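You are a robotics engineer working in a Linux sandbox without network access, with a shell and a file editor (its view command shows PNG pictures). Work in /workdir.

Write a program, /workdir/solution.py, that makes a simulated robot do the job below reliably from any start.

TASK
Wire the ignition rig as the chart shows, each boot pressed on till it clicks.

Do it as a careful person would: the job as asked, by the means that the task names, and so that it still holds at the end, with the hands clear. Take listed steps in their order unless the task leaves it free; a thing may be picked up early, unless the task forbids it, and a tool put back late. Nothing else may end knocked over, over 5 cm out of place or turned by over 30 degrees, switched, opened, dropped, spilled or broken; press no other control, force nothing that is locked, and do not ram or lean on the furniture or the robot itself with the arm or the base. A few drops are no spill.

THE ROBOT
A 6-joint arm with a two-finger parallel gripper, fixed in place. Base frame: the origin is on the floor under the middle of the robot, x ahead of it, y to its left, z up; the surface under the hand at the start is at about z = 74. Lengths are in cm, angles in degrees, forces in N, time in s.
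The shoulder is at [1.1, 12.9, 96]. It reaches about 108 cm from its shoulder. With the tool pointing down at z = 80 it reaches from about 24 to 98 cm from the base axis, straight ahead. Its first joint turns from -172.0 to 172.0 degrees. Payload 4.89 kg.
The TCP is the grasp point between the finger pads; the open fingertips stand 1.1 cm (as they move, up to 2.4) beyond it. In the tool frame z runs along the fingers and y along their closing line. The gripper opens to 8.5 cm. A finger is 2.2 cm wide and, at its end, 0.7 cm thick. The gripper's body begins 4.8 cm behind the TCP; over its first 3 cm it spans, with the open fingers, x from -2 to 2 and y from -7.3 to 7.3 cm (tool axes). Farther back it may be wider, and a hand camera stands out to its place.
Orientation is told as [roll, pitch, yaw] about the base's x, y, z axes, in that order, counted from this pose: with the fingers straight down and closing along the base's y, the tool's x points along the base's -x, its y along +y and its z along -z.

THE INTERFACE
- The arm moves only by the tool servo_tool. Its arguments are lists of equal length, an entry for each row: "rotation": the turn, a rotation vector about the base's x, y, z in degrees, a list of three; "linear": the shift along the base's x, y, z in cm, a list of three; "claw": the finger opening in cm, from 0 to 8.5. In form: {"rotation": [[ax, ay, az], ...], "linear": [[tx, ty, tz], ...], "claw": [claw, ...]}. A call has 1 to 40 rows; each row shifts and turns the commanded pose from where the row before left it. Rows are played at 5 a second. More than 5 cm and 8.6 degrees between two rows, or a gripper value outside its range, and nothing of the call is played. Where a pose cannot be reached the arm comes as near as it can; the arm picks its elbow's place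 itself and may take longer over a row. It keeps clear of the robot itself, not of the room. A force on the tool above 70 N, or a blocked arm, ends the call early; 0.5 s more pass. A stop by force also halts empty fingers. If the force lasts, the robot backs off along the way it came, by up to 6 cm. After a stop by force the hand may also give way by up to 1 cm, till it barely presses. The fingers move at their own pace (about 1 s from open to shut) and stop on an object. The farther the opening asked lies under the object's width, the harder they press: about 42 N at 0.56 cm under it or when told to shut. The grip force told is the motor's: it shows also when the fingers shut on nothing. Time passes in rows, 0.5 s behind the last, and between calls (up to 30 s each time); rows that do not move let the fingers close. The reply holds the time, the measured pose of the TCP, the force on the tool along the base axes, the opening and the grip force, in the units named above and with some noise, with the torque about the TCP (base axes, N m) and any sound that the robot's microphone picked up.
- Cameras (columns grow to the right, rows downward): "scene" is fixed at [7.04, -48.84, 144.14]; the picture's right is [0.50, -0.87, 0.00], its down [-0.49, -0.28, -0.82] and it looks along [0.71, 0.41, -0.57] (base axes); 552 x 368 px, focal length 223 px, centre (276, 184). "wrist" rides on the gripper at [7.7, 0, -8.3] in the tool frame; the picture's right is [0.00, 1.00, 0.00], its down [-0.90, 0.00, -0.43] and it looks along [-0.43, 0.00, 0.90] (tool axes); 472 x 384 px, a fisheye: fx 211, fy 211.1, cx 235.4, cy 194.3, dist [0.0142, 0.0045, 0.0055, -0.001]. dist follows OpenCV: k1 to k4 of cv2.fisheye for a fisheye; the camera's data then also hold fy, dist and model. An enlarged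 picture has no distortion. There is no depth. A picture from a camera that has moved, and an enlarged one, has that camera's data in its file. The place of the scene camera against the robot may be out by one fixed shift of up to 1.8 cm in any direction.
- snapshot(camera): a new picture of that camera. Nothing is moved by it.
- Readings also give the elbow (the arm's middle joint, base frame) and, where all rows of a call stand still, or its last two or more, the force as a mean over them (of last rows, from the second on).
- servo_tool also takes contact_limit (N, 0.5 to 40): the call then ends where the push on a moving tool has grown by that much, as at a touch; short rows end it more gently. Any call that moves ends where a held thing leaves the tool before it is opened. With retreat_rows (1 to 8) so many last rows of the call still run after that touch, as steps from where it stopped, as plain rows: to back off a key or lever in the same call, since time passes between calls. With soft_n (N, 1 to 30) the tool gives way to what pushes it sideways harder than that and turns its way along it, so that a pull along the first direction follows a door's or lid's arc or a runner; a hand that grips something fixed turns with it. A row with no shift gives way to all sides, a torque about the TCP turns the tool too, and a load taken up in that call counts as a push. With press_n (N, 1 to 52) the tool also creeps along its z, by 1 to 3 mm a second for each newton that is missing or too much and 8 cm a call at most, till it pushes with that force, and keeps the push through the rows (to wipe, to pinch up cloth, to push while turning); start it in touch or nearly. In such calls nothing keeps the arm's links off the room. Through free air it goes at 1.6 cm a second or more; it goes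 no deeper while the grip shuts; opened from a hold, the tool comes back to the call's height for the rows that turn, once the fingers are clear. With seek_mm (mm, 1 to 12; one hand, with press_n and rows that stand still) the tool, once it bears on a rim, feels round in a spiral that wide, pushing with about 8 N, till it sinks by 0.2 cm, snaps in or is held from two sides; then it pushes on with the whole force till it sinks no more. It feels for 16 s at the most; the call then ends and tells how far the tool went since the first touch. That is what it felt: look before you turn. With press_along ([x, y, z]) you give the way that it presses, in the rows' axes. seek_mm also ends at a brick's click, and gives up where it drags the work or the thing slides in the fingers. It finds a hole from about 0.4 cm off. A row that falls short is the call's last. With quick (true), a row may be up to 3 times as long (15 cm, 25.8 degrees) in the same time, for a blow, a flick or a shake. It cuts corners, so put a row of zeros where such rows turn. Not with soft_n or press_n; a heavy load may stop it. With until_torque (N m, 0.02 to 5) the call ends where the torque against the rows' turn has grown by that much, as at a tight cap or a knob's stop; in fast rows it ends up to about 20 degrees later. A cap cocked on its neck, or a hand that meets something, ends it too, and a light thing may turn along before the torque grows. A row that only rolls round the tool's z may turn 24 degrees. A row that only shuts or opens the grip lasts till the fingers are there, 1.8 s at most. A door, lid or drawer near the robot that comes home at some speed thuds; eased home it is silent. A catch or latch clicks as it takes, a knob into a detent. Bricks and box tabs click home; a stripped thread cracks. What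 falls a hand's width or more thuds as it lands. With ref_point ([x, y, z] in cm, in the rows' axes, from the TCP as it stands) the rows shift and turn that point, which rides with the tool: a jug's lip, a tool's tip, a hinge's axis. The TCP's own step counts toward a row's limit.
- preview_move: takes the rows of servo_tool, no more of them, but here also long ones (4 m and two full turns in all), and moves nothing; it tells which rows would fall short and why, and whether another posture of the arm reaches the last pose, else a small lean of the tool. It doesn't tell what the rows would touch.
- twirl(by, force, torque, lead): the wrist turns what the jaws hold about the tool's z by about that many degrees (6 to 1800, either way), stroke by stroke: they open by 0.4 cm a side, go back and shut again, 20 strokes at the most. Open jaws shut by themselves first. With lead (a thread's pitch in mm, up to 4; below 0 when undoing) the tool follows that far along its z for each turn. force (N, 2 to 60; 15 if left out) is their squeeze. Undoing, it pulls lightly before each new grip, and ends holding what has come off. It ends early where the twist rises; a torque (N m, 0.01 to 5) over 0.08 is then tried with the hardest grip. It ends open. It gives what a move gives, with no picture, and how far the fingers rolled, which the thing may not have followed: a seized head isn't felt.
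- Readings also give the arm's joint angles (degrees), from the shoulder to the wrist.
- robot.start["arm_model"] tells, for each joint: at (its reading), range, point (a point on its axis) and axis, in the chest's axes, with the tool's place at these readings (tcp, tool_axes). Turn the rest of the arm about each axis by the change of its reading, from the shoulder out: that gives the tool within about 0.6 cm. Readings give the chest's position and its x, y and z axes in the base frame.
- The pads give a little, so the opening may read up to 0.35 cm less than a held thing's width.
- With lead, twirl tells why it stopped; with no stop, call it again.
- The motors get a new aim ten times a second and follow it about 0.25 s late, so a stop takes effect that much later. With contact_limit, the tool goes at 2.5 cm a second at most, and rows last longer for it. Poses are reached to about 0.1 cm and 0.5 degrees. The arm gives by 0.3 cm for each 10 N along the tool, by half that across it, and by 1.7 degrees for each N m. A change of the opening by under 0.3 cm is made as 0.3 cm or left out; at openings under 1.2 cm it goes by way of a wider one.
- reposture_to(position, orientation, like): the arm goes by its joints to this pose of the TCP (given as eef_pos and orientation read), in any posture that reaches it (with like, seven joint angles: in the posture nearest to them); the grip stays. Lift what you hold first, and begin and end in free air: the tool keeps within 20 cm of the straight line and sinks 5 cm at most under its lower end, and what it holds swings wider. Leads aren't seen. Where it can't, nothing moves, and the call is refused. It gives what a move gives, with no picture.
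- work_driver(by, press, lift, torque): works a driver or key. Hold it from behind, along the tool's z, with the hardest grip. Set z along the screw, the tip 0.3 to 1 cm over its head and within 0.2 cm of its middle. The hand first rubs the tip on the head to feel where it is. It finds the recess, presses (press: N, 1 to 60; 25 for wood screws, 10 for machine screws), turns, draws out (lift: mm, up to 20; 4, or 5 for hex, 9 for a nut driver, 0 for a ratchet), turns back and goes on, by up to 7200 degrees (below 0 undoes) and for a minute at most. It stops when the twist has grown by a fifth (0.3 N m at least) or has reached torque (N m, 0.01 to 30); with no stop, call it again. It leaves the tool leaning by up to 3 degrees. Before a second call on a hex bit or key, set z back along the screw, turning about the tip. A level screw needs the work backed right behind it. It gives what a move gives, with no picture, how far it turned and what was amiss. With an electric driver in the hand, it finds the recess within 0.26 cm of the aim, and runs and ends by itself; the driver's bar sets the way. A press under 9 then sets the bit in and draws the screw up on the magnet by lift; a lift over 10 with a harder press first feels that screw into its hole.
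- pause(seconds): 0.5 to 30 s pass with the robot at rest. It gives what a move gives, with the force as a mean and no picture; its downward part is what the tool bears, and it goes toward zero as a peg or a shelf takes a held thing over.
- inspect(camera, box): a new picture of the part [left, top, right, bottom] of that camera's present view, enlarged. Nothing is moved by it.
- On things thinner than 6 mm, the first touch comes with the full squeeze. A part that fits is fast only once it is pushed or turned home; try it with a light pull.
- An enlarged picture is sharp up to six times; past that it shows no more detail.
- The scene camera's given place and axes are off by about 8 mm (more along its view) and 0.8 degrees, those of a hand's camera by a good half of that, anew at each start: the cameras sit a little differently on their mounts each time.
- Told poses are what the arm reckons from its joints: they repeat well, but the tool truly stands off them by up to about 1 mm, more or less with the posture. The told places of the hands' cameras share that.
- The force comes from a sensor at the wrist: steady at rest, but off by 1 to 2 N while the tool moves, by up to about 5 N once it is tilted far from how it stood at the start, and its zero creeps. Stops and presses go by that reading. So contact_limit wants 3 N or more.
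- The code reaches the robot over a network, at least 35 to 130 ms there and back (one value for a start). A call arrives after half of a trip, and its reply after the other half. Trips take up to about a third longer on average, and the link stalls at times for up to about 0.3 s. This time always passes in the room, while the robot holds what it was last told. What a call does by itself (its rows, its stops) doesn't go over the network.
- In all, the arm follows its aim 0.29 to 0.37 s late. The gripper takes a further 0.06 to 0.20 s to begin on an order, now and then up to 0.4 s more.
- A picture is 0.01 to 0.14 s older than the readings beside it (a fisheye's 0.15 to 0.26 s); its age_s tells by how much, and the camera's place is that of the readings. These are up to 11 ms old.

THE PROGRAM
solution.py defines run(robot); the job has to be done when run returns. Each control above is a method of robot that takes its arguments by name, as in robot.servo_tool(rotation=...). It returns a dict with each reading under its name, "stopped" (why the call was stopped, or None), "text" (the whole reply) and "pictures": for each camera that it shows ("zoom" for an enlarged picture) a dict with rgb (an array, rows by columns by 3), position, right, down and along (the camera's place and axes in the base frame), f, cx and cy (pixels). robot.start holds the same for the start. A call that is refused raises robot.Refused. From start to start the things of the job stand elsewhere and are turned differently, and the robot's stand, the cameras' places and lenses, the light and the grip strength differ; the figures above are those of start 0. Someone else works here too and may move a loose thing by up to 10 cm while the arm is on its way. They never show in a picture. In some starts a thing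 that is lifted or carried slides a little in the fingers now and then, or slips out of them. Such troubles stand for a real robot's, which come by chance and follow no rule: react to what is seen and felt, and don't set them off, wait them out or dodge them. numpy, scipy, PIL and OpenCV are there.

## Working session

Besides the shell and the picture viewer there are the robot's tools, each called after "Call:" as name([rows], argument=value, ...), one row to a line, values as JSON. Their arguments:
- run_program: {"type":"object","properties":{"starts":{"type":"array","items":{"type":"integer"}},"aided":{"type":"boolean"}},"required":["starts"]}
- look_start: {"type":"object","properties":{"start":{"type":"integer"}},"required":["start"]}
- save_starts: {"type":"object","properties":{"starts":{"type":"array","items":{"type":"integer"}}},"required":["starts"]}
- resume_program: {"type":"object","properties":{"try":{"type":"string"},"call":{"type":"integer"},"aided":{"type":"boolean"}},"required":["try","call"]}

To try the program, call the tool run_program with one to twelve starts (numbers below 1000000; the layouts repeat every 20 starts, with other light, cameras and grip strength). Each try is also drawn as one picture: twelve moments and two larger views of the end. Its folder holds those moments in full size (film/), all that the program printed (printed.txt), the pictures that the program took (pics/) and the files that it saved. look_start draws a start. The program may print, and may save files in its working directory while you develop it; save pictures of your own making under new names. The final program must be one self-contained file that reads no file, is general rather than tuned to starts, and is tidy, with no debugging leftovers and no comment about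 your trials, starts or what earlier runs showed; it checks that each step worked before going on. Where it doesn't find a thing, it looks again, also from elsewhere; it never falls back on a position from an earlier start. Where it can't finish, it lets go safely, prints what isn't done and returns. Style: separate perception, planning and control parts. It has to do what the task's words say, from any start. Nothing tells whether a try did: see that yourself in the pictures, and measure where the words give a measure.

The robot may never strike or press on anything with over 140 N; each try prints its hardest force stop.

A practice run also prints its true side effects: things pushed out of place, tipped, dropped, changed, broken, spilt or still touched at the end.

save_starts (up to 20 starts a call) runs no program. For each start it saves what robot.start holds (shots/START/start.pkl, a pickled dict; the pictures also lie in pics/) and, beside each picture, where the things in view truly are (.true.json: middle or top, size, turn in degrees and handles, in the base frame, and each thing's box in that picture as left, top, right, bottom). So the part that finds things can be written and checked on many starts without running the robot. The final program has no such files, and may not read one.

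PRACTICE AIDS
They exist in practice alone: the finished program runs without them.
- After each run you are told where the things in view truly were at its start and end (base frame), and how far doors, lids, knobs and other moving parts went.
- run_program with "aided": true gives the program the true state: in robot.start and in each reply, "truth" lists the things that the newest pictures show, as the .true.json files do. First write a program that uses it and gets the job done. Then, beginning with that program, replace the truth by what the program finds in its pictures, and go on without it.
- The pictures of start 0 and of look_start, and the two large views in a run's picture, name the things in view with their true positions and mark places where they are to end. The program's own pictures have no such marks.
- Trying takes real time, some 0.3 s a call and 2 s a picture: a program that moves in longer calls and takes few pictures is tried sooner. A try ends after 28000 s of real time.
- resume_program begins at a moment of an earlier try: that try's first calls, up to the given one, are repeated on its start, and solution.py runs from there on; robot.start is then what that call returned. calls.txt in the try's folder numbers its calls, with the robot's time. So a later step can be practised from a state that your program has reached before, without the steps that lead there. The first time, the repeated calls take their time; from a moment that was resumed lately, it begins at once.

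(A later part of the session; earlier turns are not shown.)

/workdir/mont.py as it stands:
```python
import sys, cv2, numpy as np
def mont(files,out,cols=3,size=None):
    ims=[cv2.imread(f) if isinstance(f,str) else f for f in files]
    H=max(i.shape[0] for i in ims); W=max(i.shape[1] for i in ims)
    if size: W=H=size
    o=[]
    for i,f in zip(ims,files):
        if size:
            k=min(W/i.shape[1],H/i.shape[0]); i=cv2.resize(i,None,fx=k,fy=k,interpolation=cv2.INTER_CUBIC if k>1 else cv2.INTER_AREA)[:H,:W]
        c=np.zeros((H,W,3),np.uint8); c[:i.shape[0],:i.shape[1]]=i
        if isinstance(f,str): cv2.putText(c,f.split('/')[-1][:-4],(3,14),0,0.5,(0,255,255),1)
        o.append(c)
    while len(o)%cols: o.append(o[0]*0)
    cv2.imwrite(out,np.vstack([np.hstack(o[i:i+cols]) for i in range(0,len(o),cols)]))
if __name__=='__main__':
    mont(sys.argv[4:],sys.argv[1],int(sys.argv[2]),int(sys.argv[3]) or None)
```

```bash
cd /workdir && sed -n 1,300p src/c_planning.py
```

```text
# =============================================================================
# Planning
# =============================================================================

TRAVEL_HEIGHT = 29.5
CARRY_HEIGHT = 33.0
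NEAREST_TABLE_X = 32.0
PAD_HALF_WIDTH = 1.1
CABLE_MARGIN = 1.0
WRAP_LIMIT = 125.0
HOVER = 2.0
NO_LOAD = np.zeros((0, 4))


# ---- The robot --------------------------------------------------------------

class Arm:
    """Kinematics of the six-joint arm, elbow up, from the robot's own description."""

    def __init__(self, start):
        model = start["arm_model"]
        chest = Pose(np.array(start["chest position"]), np.array(start["chest axes"]).T)
        points, axes = chest.to_world(model["point"]), unit(model["axis"]) @ chest.axes.T
        side = axes[1]
        self.base = points[0]
        self.upper = np.linalg.norm(np.cross(points[3] - points[1], side))
        self.fore = np.linalg.norm(np.cross(points[4] - points[3], side))
        self.offset = (points[5] - self.base) @ side
        self.link = abs((points[6] - points[5]) @ axes[5])
        self.hand = (chest.to_world(model["tcp"]) - points[5]) @ axes[6]
        self.limits = np.delete(model["range"], 2, axis=0) + [[3, -3], [3, -3], [12, -6], [5, -5], [5, -5], [5, -5]]
        self.limits[4] = [15, 165]

    def solve(self, poses):
        """Joint angles (NaN where out of reach), and spheres around the links."""
        at, axes = stacked(poses)
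        tool_x, tool_z = axes[..., 0], axes[..., 2]
        wrist = at - self.hand * tool_z
        x, y, _ = (wrist - self.base).T
        with np.errstate(invalid="ignore"):
            pan = np.arctan2(y, x) - np.arcsin(self.offset / np.hypot(x, y))
            out = np.column_stack([np.cos(pan), np.sin(pan), 0 * pan])
            side = np.cross(UP, out)
            link = unit(np.cross(tool_z, side))
            knuckle = wrist - self.link * link
            reach, rise = np.sum((knuckle - self.base) * out, axis=1), knuckle[:, 2] - self.base[2]
            bend = np.arccos((reach ** 2 + rise ** 2 - self.upper ** 2 - self.fore ** 2) / (2 * self.upper * self.fore))
            lean = np.arctan2(reach, rise) - np.arctan2(self.fore * np.sin(bend), self.upper + self.fore * np.cos(bend))
            pitch = lean + bend + np.arctan2(link[:, 2], np.sum(link * out, axis=1))
            swing = np.arccos(np.sum(tool_z * side, axis=1))
            roll = np.arctan2(np.sum(tool_x * np.cross(link, tool_z), axis=1), -np.sum(tool_x * link, axis=1))
        joints = np.degrees(np.column_stack([pan, lean, bend, pitch, swing, roll]))
        elbow = self.base + self.upper * (out * np.sin(lean)[:, None] + UP * np.cos(lean)[:, None])
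        forearm = knuckle - self.offset * side
        centres = [wrist - 1.5 * tool_z, wrist + 4 * tool_z, (wrist + knuckle) / 2, knuckle - 1.5 * link,
                   (knuckle + forearm) / 2, forearm, 0.8 * forearm + 0.2 * elbow, 0.6 * forearm + 0.4 * elbow]
        return joints, spheres_at(np.stack(centres, axis=1), 6.0)

    def within(self, joints, slack=0.0):
        return np.all((joints > self.limits[:, 0] - slack) & (joints < self.limits[:, 1] + slack), axis=-1)

    def reaches(self, pose):
        return self.within(self.solve([pose])[0][0])


def stacked(poses):
    return np.reshape([pose.at for pose in poses], (-1, 3)), np.reshape([pose.axes for pose in poses], (-1, 3, 3))


def spheres_at(centres, radius):
    """Spheres as rows (x, y, z, radius)."""
    return np.concatenate([centres, np.broadcast_to(radius, np.shape(centres)[:-1])[..., None]], axis=-1)


def fingertip_reach(opening):
    """How far the fingertips stand beyond the TCP."""
    return np.sqrt(5.715 ** 2 - (opening / 2 - 0.49) ** 2) - 3.29


def hand_spheres(opening):
    """Spheres in the tool frame that fill the gripper and its camera."""
    half, tip = opening / 2, fingertip_reach(opening)
    finger = [(x, half + 0.38, tip - back, 0.38) for x in (-0.72, 0, 0.72) for back in (0.38, 1.1, 1.8, 2.6, 3.4)]
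    finger += [(x, half + y, tip, 0.0) for x in (-PAD_HALF_WIDTH, PAD_HALF_WIDTH) for y in (0, 0.75)]
    finger += [(0, half + 0.75, tip - 1.5, 0.6), (0, half + 0.9, tip - 2.6, 0.8)]
    finger += [(x, y, z, 1.0) for x in (-0.5, 0.5) for y, z in (
        (half + 1.0, tip - 4.0), (half + 2.4, tip - 5.0), (half / 2 + 4.2, tip - 7.0), (5.7, -7.0), (4.5, -8.0))]
    finger += [(x, y, z, 0.8) for x in (-1.2, 1.2) for y, z in ((half + 0.8, tip - 5.6), (half / 2 + 1.1, -5.2))]
    finger += [(0, 2.2, -8.0, 2.3)]
    body = [(0, 0, -11.6, 4.0), (0, 0, -14.5, 4.1), (0, 0, -17.5, 4.4)]
    camera = [(8.2, 0, -9.9, 2.5), (6.0, 0, -11.5, 0.9), (4.6, 0, -12.2, 0.9)]
    box = [(-4.8, y, z, 0.6) for y in (-1.6, -0.55, 0.55, 1.6) for z in (-9.1, -10.5, -11.9)]
    return np.vstack([finger, np.array(finger) * [1, -1, 1, 1], body, camera, box])


def boot_spheres(boot):
    shape = boot.shape
    along = np.linspace(shape.shoulder, shape.length - 0.6 * shape.radius, 4)
    return spheres_at(boot.tip + along[:, None] * boot.axis, shape.radius)


# ---- How leads behave -------------------------------------------------------

def arch(a, b):
    """Points on the bow that a lead makes between two upright boots' tips."""
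    share = np.linspace(0, 1, 60)[:, None]
    inward = 0.15 * (b - a) * [1, 1, 0]
    for lift in np.arange(20.0, 4.0, -0.5):
        points = ((1 - share) ** 3 * a + 3 * (1 - share) ** 2 * share * (a + lift * UP + inward)
                  + 3 * (1 - share) * share ** 2 * (b + lift * UP - inward) + share ** 3 * b)
        if length_of(points) < CABLE_LENGTH:
            break
    return resampled(points, 0.4)


def hanging_end(upright, outward, shape):
    """The cable and the free boot of a lead that stands on one boot and bends over to one side."""
    bend = np.array([(0, 0), (0.1, 3), (0.7, 6), (1.5, 8), (2.8, 10), (4, 11.1), (5.2, 11.3), (6.5, 10.5),
                     (7.3, 9), (6.9, 6), (6.1, 3), (5.3, 0.5), (4.4, -3.4)])
    cable = resampled(upright.tip + bend @ [outward, -upright.axis], 0.4)
    return cable, replace(upright, shape=shape, tip=cable[-1], axis=unit(upright.axis - 0.17 * outward))


# ---- Ways -------------------------------------------------------------------

@dataclass(frozen=True, eq=False)
class Scene:
    """What the hand has to keep clear of.  Cables give way, all else is hard."""
    arm: Arm
    rig: Rig
    boots: tuple
    cables: np.ndarray

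    @cached_property
    def cable_tree(self):
        return cKDTree(self.cables)

    def plus(self, boots=(), cables=()):
        return replace(self, boots=(*self.boots, *boots), cables=np.concatenate([self.cables, *cables]))

    def without(self, boot):
        """The scene less this boot and the first of its cable."""
        own = segment_distance(self.cables, boot.mouth, boot.tip - 3.5 * boot.axis) < 0.9
        return replace(self, boots=tuple(b for b in self.boots if b is not boot), cables=self.cables[~own])

    def room(self, spheres):
        """Gap between each sphere and the hard things."""
        centres = spheres[..., :3]
        gaps = [centres[..., 2] - self.rig.table + 0.15, self.rig.distance(centres)]
        return reduce(np.minimum, gaps + [boot.distance(centres) for boot in self.boots]) - spheres[..., 3]

    def push(self, spheres):
        """A cost for each set of spheres: 0 if well clear of the cables, 1 at a touch, then steeply more."""
        apart = self.cable_tree.query(spheres[..., :3], distance_upper_bound=7.5)[0] - spheres[..., 3] - CABLE_RADIUS
        return np.maximum(0, 1 - apart.min(axis=-1) / CABLE_MARGIN) ** 2

    def rate(self, poses, opening, load=NO_LOAD, slack=0.0):
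        """For each tool pose: the least gap (-inf if out of reach), and the push on cables."""
        joints, links = self.arm.solve(poses)
        fine = self.arm.within(joints, slack)
        local = np.vstack([hand_spheres(opening), load])
        at, axes = (part[fine] for part in stacked(poses))
        centres = local[:, :3] @ axes.transpose(0, 2, 1) + at[:, None]
        spheres = np.concatenate([spheres_at(centres, local[:, 3]), links[fine]], axis=1)
        gaps, pushes = np.full(len(poses), -np.inf), np.zeros(len(poses))
        gaps[fine], pushes[fine] = self.room(spheres).min(axis=1), self.push(spheres)
        return gaps, pushes

    def toll(self, poses, opening, load=NO_LOAD, floor=0.2):
        """The cost of going through poses; infinite if the arm cannot, or a gap is under `floor`."""
        gaps, pushes = self.rate(poses, opening, load, slack=2.5)
        smooth = np.all(np.abs(np.diff(self.arm.solve(poses)[0], axis=0)) < 40)
        if not smooth or gaps.min() < floor:
            return np.inf
        return np.sum(pushes + 3 * np.maximum(0, 0.6 - gaps) ** 2) + 0.02 * len(poses)


def heading_of(axes):
    """The heading of a tool, taken from its closing line."""
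    return wrapped(bearing_of(axes[..., 1]) - 90)


def between(start, goal, long_way=False, step=2.5):
    """Poses on a straight line to the goal, turning about the upright one way or the other."""
    first, last = heading_of(start.axes), heading_of(goal.axes)
    sweep = wrapped(last - first)
    if long_way:
        sweep -= np.copysign(360, sweep)
    lean = turn(-UP * first) @ start.axes
    change = turn_of(turn(-UP * last) @ goal.axes @ lean.T)
    count = int(max(np.linalg.norm(goal.at - start.at) / step, (abs(sweep) + np.linalg.norm(change)) / 8)) + 1
    return [Pose(start.at + share * (goal.at - start.at), turn(UP * (first + share * sweep)) @ turn(share * change) @ lean)
            for share in np.arange(1, count + 1) / count]


def through(corners, step=2.5):
    """Poses on the straight lines from each corner to the next."""
    return [pose for a, b in zip(corners, corners[1:]) for pose in between(a, b, step=step)]


def raised(arm, pose, height):
    """The pose lifted to a height, and drawn in or pushed out as far as the arm needs."""
    lifted = pose.shifted(UP * max(0.0, height - pose.at[2]))
    inward = unit((arm.base - pose.at) * [1, 1, 0])
    options = (lifted.shifted(inward * shift) for shift in (0, 3, 6, -3, 10, -6, 15, 20))
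    return next((option for option in options if arm.reaches(option)), lifted)


@dataclass(frozen=True, eq=False)
class Way:
    """Poses to go through, and what that costs."""
    poses: list
    cost: float


def cheapest(options):
    """The option with the least cost; None if there is none with a finite cost."""
    return min((option for option in options if option and np.isfinite(option.cost)),
               key=lambda option: option.cost, default=None)


def climb(scene, pose, height, opening, load=NO_LOAD, floor=0.2):
    """The best way from a pose up to a height above the table; it may first draw back or aside."""
    def ways():
        rear, side = -unit(pose.axes[:, 2] * [1, 1, 0]), pose.axes[:, 1]
        shifts = [-back * pose.axes[:, 2] for back in (4, 8, 13)]
        shifts += [4 * rear + UP, 8 * rear + 2 * UP, 3 * side + 4 * rear + 5 * UP, -3 * side + 4 * rear + 5 * UP]
        for corners in [[pose]] + [[pose, pose.shifted(shift)] for shift in shifts]:
            poses = [pose] + through(corners + [raised(scene.arm, corners[-1], scene.rig.table + height)], 2.0)
            way = Way(poses, scene.toll(poses, opening, load, floor))
            yield way
            if way.cost < 0.03 * len(poses):
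                return

    return cheapest(ways())


def crossing_way(scene, start, goal, opening, load=NO_LOAD):
    """A way between two poses high above the table."""
    inward = unit((scene.arm.base - (start.at + goal.at) / 2) * [1, 1, 0])
    for detour, long_way in product((0, 8, -8, 16), (False, True)):
        poses = between(start, goal, long_way, 3.5)
        bends = detour * np.sin(np.pi * np.arange(1, len(poses) + 1) / len(poses))
        poses = through([start] + [pose.shifted(inward * bend) for pose, bend in zip(poses, bends)], 4.0)
        cost = scene.toll([start] + poses, opening, load)
        if np.isfinite(cost):
            return Way(poses, 0.3 * cost)
    return None


def route(scene, start, goal, height, opening, load=NO_LOAD):
    """The way from a pose high above the table, across at about that height and down; None if there is none."""
    down = climb(scene, goal, height, opening, load, min(0.2, scene.rate([goal], opening, load)[0].clip(-0.5)[0] - 0.1))
    over = down and crossing_way(scene, start, down.poses[-1], opening, load)
    return over and Way(over.poses + down.poses[-2::-1], over.cost + down.cost)


# ---- Looking ----------------------------------------------------------------

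def look_pose(point, heading, slant, distance, ahead=12.0):
    """Tool pose whose camera sees a point from `slant` off the vertical, clear of the fingers."""
    axes = tool_axes(heading, slant - ahead)
    sight = np.sin(np.radians(slant)) * bearing(heading) - np.cos(np.radians(slant)) * UP
    return Pose(point - distance * sight - axes @ CAMERA_IN_TOOL, axes)


def in_sight(scene, eye, points):
    """The share of the points that nothing hard hides from an eye."""
    lines = points[:, None] + unit(eye - points)[:, None] * np.arange(1.5, 22, 0.5)[:, None]
    return np.mean(scene.room(spheres_at(lines, 0.1)).min(axis=1) > 0)


def look_poses(scene, point, slant, distance, headings, count, rise=0.0):
    """Up to `count` free poses that see a point from well apart; early headings are preferred."""
    probes = point + np.array([[0, 0, 0], [0, 0, 1.5], [0.9, 0, 0], [-0.9, 0, 0], [0, 0.9, 0], [0, -0.9, 0]])
    options = []
    for rank, heading in enumerate(headings):
        heading += scene.rig.yaw
        pose = look_pose(point + UP * rise, heading, slant, distance)
        shortfall = scene.rig.table + TRAVEL_HEIGHT - pose.at[2]
        pose = look_pose(point + UP * rise, heading, slant, distance + max(0.0, shortfall) / np.cos(np.radians(slant)))
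        if scene.rate([pose], 3.0)[0][0] > 1.5:
            options.append((1 - in_sight(scene, pose.to_world(CAMERA_IN_TOOL), probes) + 0.02 * rank, heading, pose))
    chosen = []
    for _, heading, pose in sorted(options, key=lambda option: option[0]):
        if len(chosen) < count and all(abs(wrapped(heading - other)) >= 35 for other, _ in chosen):
            chosen.append((heading, pose))
    return [pose for _, pose in sorted(chosen, key=lambda option: option[0])]


def inspection_poses(scene):
    """The middle of the room that fitted leads take up, and poses that see it from four sides."""
    middle = scene.rig.frame.to_world([4.5, 3.5, 13])
    return middle, look_poses(scene, middle, 45, 33, (0, 45, -45, 95, -95, 70, -70, 125, -125), 4)


def calibration_poses(rig):
    """Poses that see the cap and the coil from all round, and from both sides of the lens's axis."""
```

```bash
cd /workdir && sed -n 301,595p src/c_planning.py; cat src/d_control.py
```

```text
    middle = rig.frame.to_world([0, 6.5, 9])
    poses = []
    for heading, slant, distance, ahead, aside in ((0, 15, 29, 12, 13), (100, 30, 28, 25, 10), (0, 10, 42, 12, 0),
                                                   (0, 15, 29, 12, -13), (-100, 30, 28, 25, 10), (0, 45, 38, 12, 0)):
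        pose = look_pose(middle, rig.yaw + heading, slant, distance, ahead)
        poses.append(pose.shifted(aside * pose.axes[:, 1]))
    return middle, poses


def sees(scene, tool, boot):
    """Whether the hand's camera has a free view of a boot at the fingers."""
    eye = tool.to_world(CAMERA_IN_TOOL)
    points = boot.tip + np.linspace(0, boot.shape.length, 3)[:, None] * boot.axis
    lines = eye + (points - eye)[:, None] * np.linspace(0, 0.8, 12)[:, None]
    return scene.room(spheres_at(lines, 0.4)).min() > 0


# ---- Grips ------------------------------------------------------------------

@dataclass(frozen=True, eq=False)
class Grip:
    """A way to take hold of a boot: the tool's pose and the opening to come in with."""
    boot: Boot
    pose: Pose
    opening: float
    cost: float
    approach: list = None

    @property
    def held(self):
        return centred(self.boot.to_local(self.pose))


def grip_pose(boot, facing, slant, depth, proud):
    """Tool pose that holds a boot at `slant` to the fingers, with the camera on the side `facing`.

    The boot's axis passes `depth` inside the pads' trailing corner, and its
    mouth stands `proud` beyond their leading corner.
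    """
    sine, cosine = np.sin(np.radians(slant)), np.cos(np.radians(slant))
    tool_x, tool_z = sine * boot.axis + cosine * facing, cosine * boot.axis - sine * facing
    corner = boot.mouth - (2 * PAD_HALF_WIDTH * sine + proud) * boot.axis - depth * facing
    at = corner + PAD_HALF_WIDTH * tool_x - fingertip_reach(2 * boot.shape.radius) * tool_z
    return Pose(at, np.column_stack([tool_x, np.cross(tool_z, tool_x), tool_z]))


def well_held(held):
    """Whether enough of a boot's tube lies between the pads, and its mouth stands clear of them."""
    shape, reach = held.shape, fingertip_reach(2 * held.shape.radius)
    tube = held.tip + np.linspace(shape.shoulder, shape.length, 40)[:, None] * held.axis
    gripped = np.mean((np.abs(tube[:, 0]) < PAD_HALF_WIDTH) & (tube[:, 2] < reach)) * (shape.length - shape.shoulder)
    proud = (held.mouth - [PAD_HALF_WIDTH, 0, reach]) @ held.axis
    return gripped > 0.6 and proud > 0 and 15 < slant_of(held) < 62


def rank_grips(scene, boot, poses, costs):
    """Those of the poses that can be got into, as grips, the best first."""
    scene, width = scene.without(boot), 2 * boot.shape.radius
    gaps, pushes = scene.rate(poses, width)
    free = np.flatnonzero(gaps > 0.2)
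    grips = []
    for spare in (1.5, 0.8):
        rated = [scene.rate([poses[n].backed(back) for n in free], width + spare) for back in (0, 2.5, 5)]
        gap, push = np.min([r[0] for r in rated], axis=0), np.sum([r[1] for r in rated], axis=0)
        total = np.take(costs, free) + pushes[free] + push + 0.5 * (1.5 - spare) + 2 * np.clip(0.6 - gap, 0, 1)
        grips += [Grip(boot, poses[free[n]], width + spare, total[n]) for n in np.flatnonzero(gap > 0.2)]
    grips.sort(key=lambda grip: grip.cost)
    return (grip for grip in grips if sees(scene, grip.pose, boot))


def cable_side(pose, point, anchor):
    """Where a lead's fast end lies as seen from the hand at `point`: 0 ahead, 180 behind the camera."""
    return wrapped(bearing_of(anchor - point) - heading_of(pose.axes))


def pressing_grips(scene, boot, anchor=None):
    """Grips on a boot from which it can be pressed on.  `anchor` is the lead's other end, if that is fast."""
    proud = 0.4 if boot.shape is SHORT else 0.8
    _, top = across(boot.axis)
    top = top if top[2] >= 0 else -top
    if abs(boot.axis[2]) > 0.6:
        choices = product(range(0, 360, 15), (30, 37, 44, 50), ((1.05, 0), (0.85, 0.8)))
    else:
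        choices = product((0, -15, 15), (26, 31, 36, 42), ((0.72, 0), (0.55, 0.7)))
    poses, costs = [], []
    for roll, slant, (depth, cost) in choices:
        pose = grip_pose(boot, turn(boot.axis * roll) @ top, slant, depth, proud)
        side = 0 if anchor is None else abs(cable_side(pose, boot.tip, anchor))
        if side < WRAP_LIMIT - 10:
            poses.append(pose)
            costs.append(cost + 0.04 * abs(slant - 35) + 0.02 * max(0, side - 90) + 2 * abs(pose.axes[2, 1]))
    return rank_grips(scene, boot, poses, costs)


def lifting_grips(scene, boot):
    """Grips from above on a boot, good only for laying its lead down elsewhere."""
    poses, costs = [], []
    leans = [(0, 0)] + list(product(range(0, 360, 45), (18, 36)))
    for (heading, tilt), way, (short, cost) in product(leans, (1, -1), ((0, 0), (0.25, 0.7))):
        tool_z = tool_axes(heading, tilt)[:, 2]
        if abs(tool_z @ boot.axis) < 0.9:
            tool_y = way * unit(np.cross(tool_z, boot.axis))
            at = boot.middle + 0.4 * boot.axis - (fingertip_reach(2 * boot.shape.radius) - 0.6 + short) * tool_z
            poses.append(Pose(at, np.column_stack([np.cross(tool_y, tool_z), tool_y, tool_z])))
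            costs.append(cost + 0.02 * tilt + 2 * abs(tool_y[2]) + (way < 0))
    return rank_grips(scene, boot, poses, costs)


def best_grip(scene, start, grips, failed=(), afterwards=lambda grip: 0.0):
    """The best of the grips, with the way to it; those that have failed count against their like."""
    best = None
    for grip in islice(grips, 60):
        if best and grip.cost > best.cost:
            break
        cost = grip.cost + afterwards(grip)
        cost += 3 * sum(np.linalg.norm(grip.pose.backed(10).at - pose.backed(10).at) < 2.5 for pose in failed)
        if np.isfinite(cost) and (not best or cost < best.cost):
            way = route(scene, start, grip.pose.backed(5), TRAVEL_HEIGHT, grip.opening)
            best = cheapest([best, way and replace(grip, cost=cost + way.cost, approach=way.poses)])
    return best


def plan_laying(scene, start, held, taken):
    """The way to lay a lead down on bare table, turned so that it is easy to pick up for pressing.

    `taken` are the points of the table on which other leads lie.
    """
    rig, boot = scene.rig, held.to_world(start)
    level = aligning(boot.axis, unit(boot.axis * [1, 1, 0])) @ start.axes
    others = cKDTree(np.vstack([taken[:, :2], [[-999, 0]]]))
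    options = []
    for x, y, heading in product(range(-24, 13, 6), range(-39, 46, 6), range(-120, 121, 30)):
        lying = replace(held, tip=rig.frame.to_world([x, y, held.shape.radius]), axis=bearing(heading))
        area = Pose(lying.tip, turn(UP * heading)).to_world(grid(np.arange(-14.0, 7, 4), np.arange(-6.0, 7, 4), 0))
        gap = min(others.query(area[..., :2])[0].min() - 3, rig.distance(area).min())
        if gap > 2 and area[..., 0].min() > NEAREST_TABLE_X:
            axes = turn(UP * (heading - bearing_of(boot.axis))) @ level
            goal = Pose(lying.tip + 0.4 * UP - axes @ held.tip, axes)
            crosses = rig.distance(np.linspace(boot.tip, lying.tip, 20) * [1, 1, 0] + UP * (rig.table + 5)).min() < 1
            options.append((0.05 * np.linalg.norm(goal.at - start.at) + 0.4 * max(0, 8 - gap) + 2 * crosses, goal, lying))
    for _, goal, lying in sorted(options, key=lambda option: option[0]):
        later = [grip_pose(replace(lying, axis=turn(UP * swing) @ lying.axis), UP, 31, 0.5, 0.8).backed(back)
                 for swing in (-25, 0, 25) for back in (1, 8)]
        way = scene.rate(later, 3.0)[0].min() > 0.3 and route(scene, start, goal, TRAVEL_HEIGHT, 2 * held.shape.radius)
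        if way:
            return way.poses
    raise Setback("there is no room to lay a lead down")


# ---- Pressing on ------------------------------------------------------------

def seat_pose(held, terminal, heading):
    """Tool pose at which the boot in the hand sits home on a terminal."""
    level = tool_axes(heading, 0)
    axes = aligning(level @ held.axis, -UP) @ level
    return Pose(terminal.seat - axes @ held.mouth, axes)


def seats(scene, held, terminal, step=15):
    """Poses all round for pressing the held boot onto a terminal, and their costs (infinite if blocked)."""
    poses = [seat_pose(held, terminal, scene.rig.yaw + heading) for heading in range(-180, 180, step)]
    hovers = [pose.shifted(UP * (terminal.depth + HOVER)) for pose in poses]
    width = 2 * held.shape.radius
    rated = [scene.rate(hovers, width)] + [scene.rate([pose.backed(back) for pose in poses], width + 0.9) for back in (0, 3, 6)]
    gaps, pushes = np.min([r[0] for r in rated], axis=0), np.sum([r[1] for r in rated], axis=0)
    clear = [gap > 0.15 and sees(scene, hover, held.to_world(hover)) for gap, hover in zip(gaps, hovers)]
    return poses, np.where(clear, pushes + 2 * np.clip(0.7 - gaps, 0, 1), np.inf)


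def second_seats(scene, held, anchor, terminal, natural):
    """As `seats`, for a lead's free end; the cable is best left on the side of the hand that is `natural`."""
    bow = arch(anchor, terminal.seated_boot(held.colour).tip)[:-9]
    poses, costs = seats(scene.plus(cables=[bow]), held, terminal)
    sides = np.array([cable_side(pose, terminal.top, anchor) for pose in poses])
    costs += ((sides - natural) / 120) ** 2 + 0.02 * np.maximum(0, np.abs(sides) - 80)
    return poses, np.where(np.abs(sides) < WRAP_LIMIT - 10, costs, np.inf)


def second_grip(scene, start, boot, cable, anchor, terminal, failed=()):
    """The best grip on a lead's free end, for pressing it onto a terminal; None if there is none."""
    def seating(grip):
        return second_seats(scene, grip.held, anchor, terminal, cable_side(grip.pose, boot.tip, anchor))[1].min()

    with_lead = scene.plus([boot], [cable])
    return best_grip(with_lead, start, pressing_grips(with_lead, boot, anchor), failed, seating)


def wiring_order(scene, wires):
    """The wires in the order that leaves the most room for the hand at each terminal."""
    def usual_hold(terminal, colour):
        boot = Boot(terminal.shape, colour, np.zeros(3), bearing(0))
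        return boot.to_local(grip_pose(boot, UP, 35, 0.8, 0.5))

    @cache
    def tightness(wire, earlier):
        room = scene
        for other in earlier:
            boots = [end.seated_boot(other.colour) for end in other.ends]
            room = room.plus(boots, [arch(*(boot.tip for boot in boots))])
        first, second = wire.ends
        rated = (seats(room, usual_hold(first, wire.colour), first),
                 second_seats(room, usual_hold(second, wire.colour), first.seated_boot(wire.colour).tip, second, 0))
        return sum(1 / (0.01 + np.sum(1 / (1 + costs))) for _, costs in rated)

    return min(permutations(wires), key=lambda order: sum(tightness(wire, frozenset(order[:n])) for n, wire in enumerate(order)))


def plan_first_end(scene, start, held, side, terminal, other):
    """The way to above a terminal, such that the free end will hang where it is easy to take on.

    The lead bends over to the tool's +y or -y, as the sign of `side` tells.
    """
    cable, partner = hanging_end(held, np.array([0, np.copysign(1, side), 0]), other.shape)
    load = np.vstack([boot_spheres(held), boot_spheres(partner), spheres_at(cable[8::3], CABLE_RADIUS)])
    fitted = terminal.seated_boot(held.colour)
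    poses, costs = seats(scene, held, terminal)
    later = np.full(len(poses), 12.0)
    for n in np.flatnonzero(costs < costs.min() + 8):
        hanging = partner.to_world(poses[n])
        grip = second_grip(scene.plus([fitted]), start, hanging, poses[n].to_world(cable), fitted.tip, other)
        astray = wrapped(bearing_of(hanging.tip - fitted.tip) - bearing_of(other.top - fitted.tip))
        later[n] = min(grip.cost, 12) if grip else 12
        costs[n] += (astray / 100) ** 2 + 2 * np.clip(0.5 - scene.room(boot_spheres(hanging)).min(), 0, 2)
    costs += 0.6 * later + 0.2 * (np.roll(later, 1) + np.roll(later, -1))
    ways = []
    for n in np.argsort(costs)[:8]:
        if np.isfinite(costs[n]):
            way = route(scene, start, poses[n].shifted(UP * (terminal.depth + HOVER)), CARRY_HEIGHT, 2 * held.shape.radius, load)
            ways.append(way and replace(way, cost=way.cost + costs[n]))
    if not cheapest(ways):
        raise Setback(f"the {terminal.name} cannot be got at")
    return cheapest(ways)


def plan_second_end(scene, start, held, anchor, terminal):
    """The way to above a terminal with a lead's free end, between the cables and not winding its own round the hand.

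    It is the cheapest path through a lattice of places and headings for the upright boot.
    """
    width, load, tip = 2 * held.shape.radius, boot_spheres(held), start.to_world(held.tip)
    poses, costs = second_seats(scene, held, anchor, terminal, cable_side(start, tip, anchor))
    goal = terminal.seated_boot(held.colour).tip + UP * (terminal.depth + HOVER)
    pitch, middle = np.array([2.0, 2.0, 2.5]), np.array([13, 13, 0])
    tips = goal + (np.moveaxis(np.indices((27, 27, 7)), 0, -1) - middle) * pitch

    def level(point):
        return np.linalg.norm((tips - point)[..., :2], axis=-1)

    def pose_at(node):
        axes = poses[node[3]].axes
        return Pose(tips[tuple(node[:3])] - axes @ held.tip, axes)

    near = (level(tip) + level(goal) < level(tip)[tuple(middle)] + 12) & (level(anchor) > 3)
    near &= np.linalg.norm(tips - anchor, axis=-1) < CABLE_LENGTH - 9
    near[[0, -1]] = near[:, [0, -1]] = near[:, :, -1] = False
    sides = np.abs(np.stack([cable_side(pose, tips, anchor) for pose in poses], axis=-1))
    nodes = np.argwhere(near[..., None] & (sides < WRAP_LIMIT))
    gaps, pushes = scene.rate([pose_at(node) for node in nodes], width, load)
    tolls = np.full(sides.shape, np.inf)
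    tolls[tuple(nodes.T)] = np.where(gaps > 0.5, pushes + np.maximum(0, 1.5 - gaps) ** 2, np.inf)
    tolls += 0.005 * np.maximum(0, sides - 80)
    ends = np.full(sides.shape, np.inf)
    ends[tuple(middle)] = costs
    totals, descend = cheapest_paths(tolls, ends, 0.03 * np.r_[pitch, 3.0])

    entries = np.argwhere(np.isfinite(totals))
    offsets = (np.linalg.norm(tips[tuple(entries[:, :3].T)] - tip - 3 * UP, axis=1)
               + 0.1 * np.abs(wrapped(heading_of(stacked(poses)[1][entries[:, 3]]) - heading_of(start.axes))))
    ways = []
    for node in entries[np.argsort(offsets)[:40]]:
        lift = through([start, start.shifted(UP), pose_at(node)], 1.0)
        rest = through([pose_at(step) for step in descend(node)], 1.0)
        if np.isfinite(scene.toll(lift[-1:] + rest, width, load, 0.1)):
            ways.append(Way(lift + rest, 0.5 * scene.toll(lift, width, floor=-0.3) + totals[tuple(node)]))
    if not cheapest(ways):
        raise Setback(f"the {terminal.name} cannot be got at")
    return cheapest(ways)


def cheapest_paths(tolls, ends, pitch):
    """The cost from each node of a wrapped lattice to the best end, and a function that lists that path."""
    moves = np.moveaxis(np.indices((3,) * tolls.ndim), 0, -1) - 1
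    lengths = np.linalg.norm(moves * pitch, axis=-1)
    totals, before = ends, None
    while not np.array_equal(totals, before):
        totals, before = np.minimum(totals, grey_erosion(totals, structure=-lengths, mode="wrap") + tolls), totals

    def descend(node):
        path = [node]
        while totals[tuple(path[-1])] < ends[tuple(path[-1])]:
            around = (path[-1] + moves[lengths > 0]) % tolls.shape
            path.append(around[np.argmin(totals[tuple(around.T)] + lengths[lengths > 0])])
        return path

    return totals, descend


# =============================================================================
# Control
# =============================================================================

class Hand:
    """Moves the tool, works the fingers and takes pictures."""

    MAX_ROWS = 40

    def __init__(self, robot):
        self.robot = robot
        self.mount = np.zeros(6)
        self.heard = ""
        self._read(robot.start)
        self.claw = min(8.5, self.opening)
        self.lens = robot.start["pictures"]["wrist"]
        told = View(self.lens, self.mount).camera
        self.camera_in_tool = Pose(self.pose.to_local(told.at), self.pose.axes.T @ told.axes)

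    def _read(self, reply):
        axes = Rotation.from_euler("xyz", reply["orientation"], degrees=True).as_matrix() @ TOOL_DOWN
        self.pose = Pose(np.array(reply["eef_pos"], float), axes)
        self.force = np.array(reply["force"], float)
        self.opening = reply["opening"]
        self.stopped = reply.get("stopped")
        self.heard += str(reply.get("heard", ""))

    def rows(self, shifts, turns=None, **options):
        """Play rows with the grip as it is; True if they all ran."""
        turns = np.zeros((len(shifts), 3)) if turns is None else turns
        for first in range(0, len(shifts), self.MAX_ROWS):
            part = slice(first, first + self.MAX_ROWS)
            try:
                self._read(self.robot.servo_tool(rotation=np.asarray(turns[part], float).tolist(),
                                                 linear=np.asarray(shifts[part], float).tolist(),
                                                 claw=[self.claw] * len(shifts[part]), **options))
            except self.robot.Refused as refusal:
                raise Setback(f"a move was refused ({refusal})") from refusal
            if self.stopped:
                return False
        return True

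    def rest(self, seconds=0.5):
        self._read(self.robot.pause(seconds=seconds))

    def follow(self, poses, guard=None):
        """Go through the poses; a push of `guard` ends the move with a Setback."""
        chain = [self.pose] + through([self.pose, *poses], 4.5) + [poses[-1]]
        shifts = [b.at - a.at for a, b in zip(chain, chain[1:])]
        turns = [turn_of(b.axes @ a.axes.T) for a, b in zip(chain, chain[1:])]
        done = self.rows(shifts, turns, **({"contact_limit": guard} if guard else {}))
        if not done or np.linalg.norm(self.pose.at - poses[-1].at) > 1.0:
            raise Setback(f"the hand did not get where it was sent ({self.stopped or 'it fell short'})")

    def move(self, goal, step=2.5, guard=None):
        self.follow(between(self.pose, goal, step=step), guard)

    def settle(self, goal):
        """Take out what the last move fell short by."""
        for _ in range(2):
            miss = np.linalg.norm(goal.at - self.pose.at), np.linalg.norm(turn_of(goal.axes @ self.pose.axes.T))
            if miss[0] > 0.05 or miss[1] > 0.4:
                self.move(goal, step=1.0)

    def set_opening(self, claw):
        self.claw = float(claw)
        self.rows(np.zeros((3, 3)))

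    def overview(self):
        self.rest()
        return View(self.robot.snapshot(camera="wrist")["pictures"]["wrist"], self.mount)

    def close_up(self, point, radius, rest=True):
        """An enlarged picture of what lies within a radius of a point."""
        if rest:
            self.rest()
        axes = self.pose.axes @ self.camera_in_tool.axes
        now = View({**self.lens, "position": self.pose.to_world(self.camera_in_tool.at),
                    "right": axes[:, 0], "down": axes[:, 1], "along": axes[:, 2]}, self.mount)
        size = np.array(now.rgb.shape[1::-1])
        half = np.clip(now.focal[0] * np.arctan2(radius, np.linalg.norm(point - now.camera.at)), 39, 130)
        middle = np.clip(now.project(point), half, size - half)
        box = [int(value) for value in np.r_[middle - half, middle + half]]
        return View(self.robot.inspect(camera="wrist", box=box)["pictures"]["zoom"], self.mount)

    def press(self, held, terminal, force, rocking):
        """Push the held boot down over a terminal; True at the click.

        The tool feels for the post.  If the boot then sticks part way on, it is rocked.
        """
        self.rest()
        zero, self.heard = self.force, ""
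        pushing = {"press_n": force, "press_along": [0, 0, -1]}
        self.rows(np.zeros((5, 3)), seek_mm=5, **pushing)
        if terminal.top[2] - self.pose.to_world(held.mouth)[2] > 0.4:
            for sweep in (rocking, -2 * rocking, rocking):
                if not self.clicked():
                    turns = [self.pose.axes[:, 1] * sweep / 6] * 6 + [np.zeros(3)] * 2
                    self.rows(np.zeros((8, 3)), turns, ref_point=(terminal.top - self.pose.at).tolist(), **pushing)
        self.ease(zero)
        return self.clicked()

    def clicked(self):
        return any(sound in self.heard for sound in ("snap", "click"))

    def ease(self, zero):
        """Give way till the force is back at its reading in free air."""
        for _ in range(5):
            push = self.force - zero
            if np.linalg.norm(push) < 4:
                break
            self.rows([push * [0.012, 0.012, 0.028]] + [np.zeros(3)] * 3)
```

```bash
cd /workdir && cat dev_log.py; cat lg.sh; cat dv.py; cat sim1.py; ls runs/021_start4 | head -80
```

```text
# ---- dev logging ----
import pickle, time, traceback
_log = open('log.txt', 'w'); _n = [0]; _H = [None]; _T = [None]
def L(*a):
    with np.printoptions(precision=2, suppress=True, linewidth=200):
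        print(f'[{_n[0]}]', *a, file=_log, flush=True)
def B(b):
    with np.printoptions(precision=2, suppress=True): return f'<{b.colour[0]}{b.shape.name[0]} {b.middle} {b.axis} s{b.support:.2f}>'
def show(x):
    if isinstance(x, Boot): return B(x)
    if isinstance(x, Lead): return '{' + ' '.join(map(B, x.boots)) + f' L{length_of(x.cable):.0f}' + '}'
    if isinstance(x, Terminal): return x.name
    if isinstance(x, Wire): return x.ends[0].name
    if isinstance(x, Way): return f'way {x.cost:.1f} top {max(p.at[2] for p in x.poses) - 74:.0f} to {show(x.poses[-1])}'
    if isinstance(x, Grip): return f'grip {x.cost:.1f} op{x.opening:.1f} sl{slant_of(x.held):.0f} {show(x.pose)} {B(x.held)}'
    if isinstance(x, Pose): return f'P({np.round(x.at,1)} h{heading_of(x.axes):.0f})'
    if isinstance(x, np.ndarray): return f'arr{x.shape}' if x.size > 6 else str(np.round(x, 2))
    if isinstance(x, (list, tuple)): return '[' + ', '.join(map(show, x[:12])) + ']'
    if isinstance(x, (str, int, float, bool, np.bool_)) or x is None: return str(round(x, 2) if isinstance(x, float) else x)
    return type(x).__name__
def _plain(x):
    if isinstance(x, View): return ('view', x.picture, _H[0].mount)
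    if isinstance(x, Boot): return ('boot', x.shape.name, x.colour, x.tip, x.axis, x.support)
    if isinstance(x, Lead): return ('lead', _plain(list(x.boots)), x.cable)
    if isinstance(x, Pose): return ('pose', x.at, x.axes)
    if isinstance(x, Rig): return ('rig', x.frame.at, x.yaw)
    if isinstance(x, (list, tuple)): return [_plain(y) for y in x]
    return x
def dump(name, things):
    pickle.dump(_plain(things), open(f'{name}_{_n[0]:04d}.pkl', 'wb'))
    if _T[0]: pickle.dump(_T[0], open(f'truth_{_n[0]:04d}.pkl', 'wb'))
def wrap(owner, name, save=False, enter=True, leave=True):
    f = getattr(owner, name) if isinstance(owner, type) else owner[name]
    def g(*a, **k):
        if enter: L('>', name, *map(show, a[1:]))
        try: r = f(*a, **k)
        except Setback as e:
            L('!', name, e); raise
        if leave and r is not None: L('<', name, show(r))
        if save: dump(name, [*a, r])
        return r
    if isinstance(owner, type): setattr(owner, name, g)
    else: owner[name] = g
class Spy:
    def __init__(self, robot): self._r = robot; self.start = robot.start; self.Refused = robot.Refused
    def __getattr__(self, name):
        f = getattr(self._r, name)
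        def g(**k):
            r = f(**k); _n[0] += 1
            if 'truth' in r and name in ('inspect', 'snapshot'): _T[0] = r['truth']
            if r.get('stopped') or r.get('heard'): L('   reply', name, str(r.get('stopped'))[:110], r.get('heard'), r.get('force'))
            return r
        return g
for _name in ('fit_first_end', 'fit_second_end', 'recover', 'lay_elsewhere', 'take', 'sits_on_a_close_look'): wrap(Job, _name, leave=_name.startswith('sits'))
wrap(Job, 'find_free_end', enter=False); wrap(Hand, 'press', enter=False)
for _name in ('plan_first_end', 'plan_second_end', 'wiring_order', 'calibrate'): wrap(globals(), _name, enter=False)
for _name in ('find_leads', 'boot_in_hand'): wrap(globals(), _name, True, False)
_V = [None]; _look = Job.look_from
def look_from(self, *a): _V[0] = _look(self, *a); return _V[0]
Job.look_from = look_from
def _after(name):
    f = getattr(Job, name)
    def g(self, *a):
        try: return f(self, *a)
        finally:
            dump(name, [_V[0], None, None, self.rig, list(self.fitted.values())])
            if name == 'inspect': L('inspect seated', len(self.seated), [f'{len(l.boots)}:{length_of(l.cable):.0f}/{l.cable[:,2].max()-74:.0f}' for l in self.fitted.values()])
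    setattr(Job, name, g)
_after('inspect'); _after('find_free_end')
_rows = Hand.rows
def rows(self, shifts, turns=None, **o):
    r = _rows(self, shifts, turns, **o)
    if 'press_n' in o: L('     pressed', self.pose.at, 'F', self.force, 'op', self.opening)
    return r
Hand.rows = rows
_init = Hand.__init__
def init(self, robot): _init(self, robot); _H[0] = self
Hand.__init__ = init
_run = run
def run(robot):
    try: _run(Spy(robot))
    except Exception:
        L(traceback.format_exc()[-900:]); print(traceback.format_exc()[-150:])
    print('calls', _n[0], 'cpu', round(time.process_time()))
#!/bin/bash
grep -v -e "pressed" -e "! fit_" -e "it sank and bears.* snap" -e "< calibrate" $1/log.txt | sed -e 's/np.float64//g; s/  */ /g; s/\[ /[/g; s/ \]/]/g; s/boot_in_hand/hand/; s/plan_//' | cut -c1-${2:-200}
import pickle, numpy as np, cv2, sys, glob
from core import *
from mont import mont
np.set_printoptions(precision=2,suppress=True,linewidth=160)
COL=[(0,255,0),(0,255,255),(255,255,0),(255,0,255),(255,255,255),(0,128,255)]
def un(x):
    if isinstance(x,list): return [un(y) for y in x]
    if isinstance(x,tuple) and x and isinstance(x[0],str):
        if x[0]=='view': return View(x[1],x[2])
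        if x[0]=='boot': return Boot(SHORT if x[1]=='short' else LONG,*x[2:])
        if x[0]=='lead': return Lead(tuple(un(x[1])),x[2])
        if x[0]=='pose': return Pose(*x[1:])
        if x[0]=='rig': return Rig(*x[1:])
    return x
def load(f): return un(pickle.load(open(f,'rb')))
def draw_boot(im,v,b,col=(0,255,0),r=14):
    rows=outline(b,v.camera.at); P,_=outline_points(b,v.camera.at,rows)
    for p in v.project(P): cv2.circle(im,tuple(np.round(np.clip(p,-999,999)*16).astype(int)),r,col,-1,cv2.LINE_AA,4)
def bgr(v,g=0.75): return (255*(v.rgb[...,::-1]/255.)**g).astype(np.uint8).copy()
def tag(im,t): cv2.putText(im,t,(3,16),0,0.6,(0,255,255),2); return im
def pics(f,redo=False):
    d=load(f); t=f.split('start')[-1][:-4]; t=t.split('/')[0]+'/'+t[-4:]
    if 'in_hand' in f:
        v,tool,e,r=d
        if redo: r=boot_in_hand(v,tool,e)
        im=bgr(v); draw_boot(im,v,r.to_world(tool),r=22); return [tag(im,f'{t} {r.support:.2f}')]
    vs,ls=d[0],d[-1]; out=[]
    if redo: ls=find_leads(*d[:4],())
    for v in vs:
        im=bgr(v)
        for n,l in enumerate(ls):
            for b in l.boots: draw_boot(im,v,b,COL[n%6])
            for q in v.project(l.cable[::2]): cv2.circle(im,tuple(np.clip(q,-999,999).astype(int)),2,COL[n%6],-1)
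        out.append(tag(im,t+' '+' '.join('/'.join(f'{b.support:.2f}'[2:] for b in l.boots) for l in ls if 'leads' in f)))
    return out
if __name__=='__main__':
    redo='-r' in sys.argv; a=[x for x in sys.argv[1:] if x!='-r']
    mont([im for f in a[2:] for im in pics(f,redo)],'v/a.png',int(a[0]),int(a[1]) or None)
import sys,time,pickle
from core import *
np.set_printoptions(precision=1,suppress=True,linewidth=200)
def setup(n,origin):
    st=pickle.load(open(f'shots/{n}/start.pkl','rb')); return Arm(st),Rig([*origin,74],0.)
LEADS={'1':('red','plug 1','rear left tower'),'2':('red','plug 2','front left tower'),'3':('red','plug 3','rear right tower'),'4':('red','plug 4','front right tower'),'b':('blue','coil','centre tower')}
def held_for(shape,col,slant=36):
    b=Boot(shape,col,np.zeros(3),np.array([1.,0,0])); return centred(b.to_local(grip_pose(b,UP,slant,.72,.4 if shape is SHORT else .8)))
def scene_of(arm,rig,done):
    sc=Scene(arm,rig,(),np.zeros((0,3)))
    for k in done:
        c,a,b=LEADS[k]; A,B=(rig.terminals[t].seated_boot(c) for t in (a,b)); sc=sc.plus([A,B],[arch(A.tip,B.tip)])
    return sc
def one(arm,rig,done,k,side,slant=36,flip=False):
    sc=scene_of(arm,rig,done); c,a,b=LEADS[k]
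    if flip: a,b=b,a
    A,B=rig.terminals[a],rig.terminals[b]
    held=held_for(A.shape,c,slant); start=Pose(rig.frame.to_world([-5,20,34]),seat_pose(held,A,0).axes)
    t=time.time()
    try:
        w=plan_first_end(sc,start,held,side,A,B); t1=time.time()-t
        seat=w.poses[-1].shifted(-UP*(A.depth+HOVER)); cable,partner=hanging_end(held,np.array([0,side,0.]),B.shape)
        cable,partner=seat.to_world(cable),partner.to_world(seat); fit=A.seated_boot(c); sc=sc.plus([fit])
        g=second_grip(sc,start,partner,cable,fit.tip,B)
        if not g: print(done,k,side,'no grip'); return
        t=time.time(); w2=plan_second_end(sc,g.pose,g.held,fit.tip,B)
        p1=sc.rate(w2.poses,1.88,boot_spheres(g.held))[1].max()
        pg=sc.plus([partner],[cable]).without(partner).rate(g.approach+[g.pose],g.opening)[1].max()
        print(f'{done:5}{k} side{side:+d}: first h{heading_of(seat.axes):4.0f} cost {w.cost:4.1f} | grip h{heading_of(g.pose.axes):4.0f} sl{slant_of(g.held):.0f} op{g.opening:.1f} cost {g.cost:4.1f} push {pg:.1f} | carry cost {w2.cost:4.1f} push {p1:.1f} top {max(p.at[2] for p in w2.poses)-74:.0f} h{heading_of(w2.poses[-1].axes):4.0f}  t {t1:.0f} {time.time()-t:.0f}',flush=True)
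        return w,g,w2
    except Setback as e: print(done,k,side,e)
if __name__=='__main__':
    arm,rig=setup(4,(71.7,-18.45))
    for spec in sys.argv[1:]:
        for side in (1,-1): one(arm,rig,spec[:-1],spec[-1],side)
boot_in_hand_0055.pkl
boot_in_hand_0062.pkl
boot_in_hand_0091.pkl
boot_in_hand_0094.pkl
boot_in_hand_0145.pkl
boot_in_hand_0152.pkl
boot_in_hand_0181.pkl
boot_in_hand_0184.pkl
boot_in_hand_0229.pkl
boot_in_hand_0236.pkl
boot_in_hand_0263.pkl
boot_in_hand_0266.pkl
boot_in_hand_0333.pkl
boot_in_hand_0339.pkl
calls.txt
film
film.png
find_free_end_0080.pkl
find_free_end_0171.pkl
find_free_end_0254.pkl
find_free_end_0356.pkl
find_free_end_0378.pkl
find_free_end_0400.pkl
find_free_end_0422.pkl
find_free_end_0444.pkl
find_free_end_0466.pkl
find_free_end_0488.pkl
find_leads_0044.pkl
find_leads_0134.pkl
find_leads_0220.pkl
find_leads_0302.pkl
find_leads_0325.pkl
find_leads_0525.pkl
find_leads_0560.pkl
find_leads_0582.pkl
find_leads_0611.pkl
find_leads_0633.pkl
find_leads_0655.pkl
find_leads_0677.pkl
inspect_0119.pkl
inspect_0205.pkl
inspect_0287.pkl
inspect_0369.pkl
inspect_0391.pkl
inspect_0413.pkl
inspect_0435.pkl
inspect_0457.pkl
inspect_0479.pkl
inspect_0501.pkl
inspect_0551.pkl
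inspect_0573.pkl
inspect_0602.pkl
inspect_0624.pkl
inspect_0646.pkl
inspect_0668.pkl
inspect_0697.pkl
log.txt
pics
printed.txt
solution.py
truth_0044.pkl
truth_0055.pkl
truth_0062.pkl
truth_0080.pkl
truth_0091.pkl
truth_0094.pkl
truth_0119.pkl
truth_0134.pkl
truth_0145.pkl
truth_0152.pkl
truth_0171.pkl
truth_0181.pkl
truth_0184.pkl
truth_0205.pkl
truth_0220.pkl
truth_0229.pkl
truth_0236.pkl
truth_0254.pkl
truth_0263.pkl
truth_0266.pkl
```

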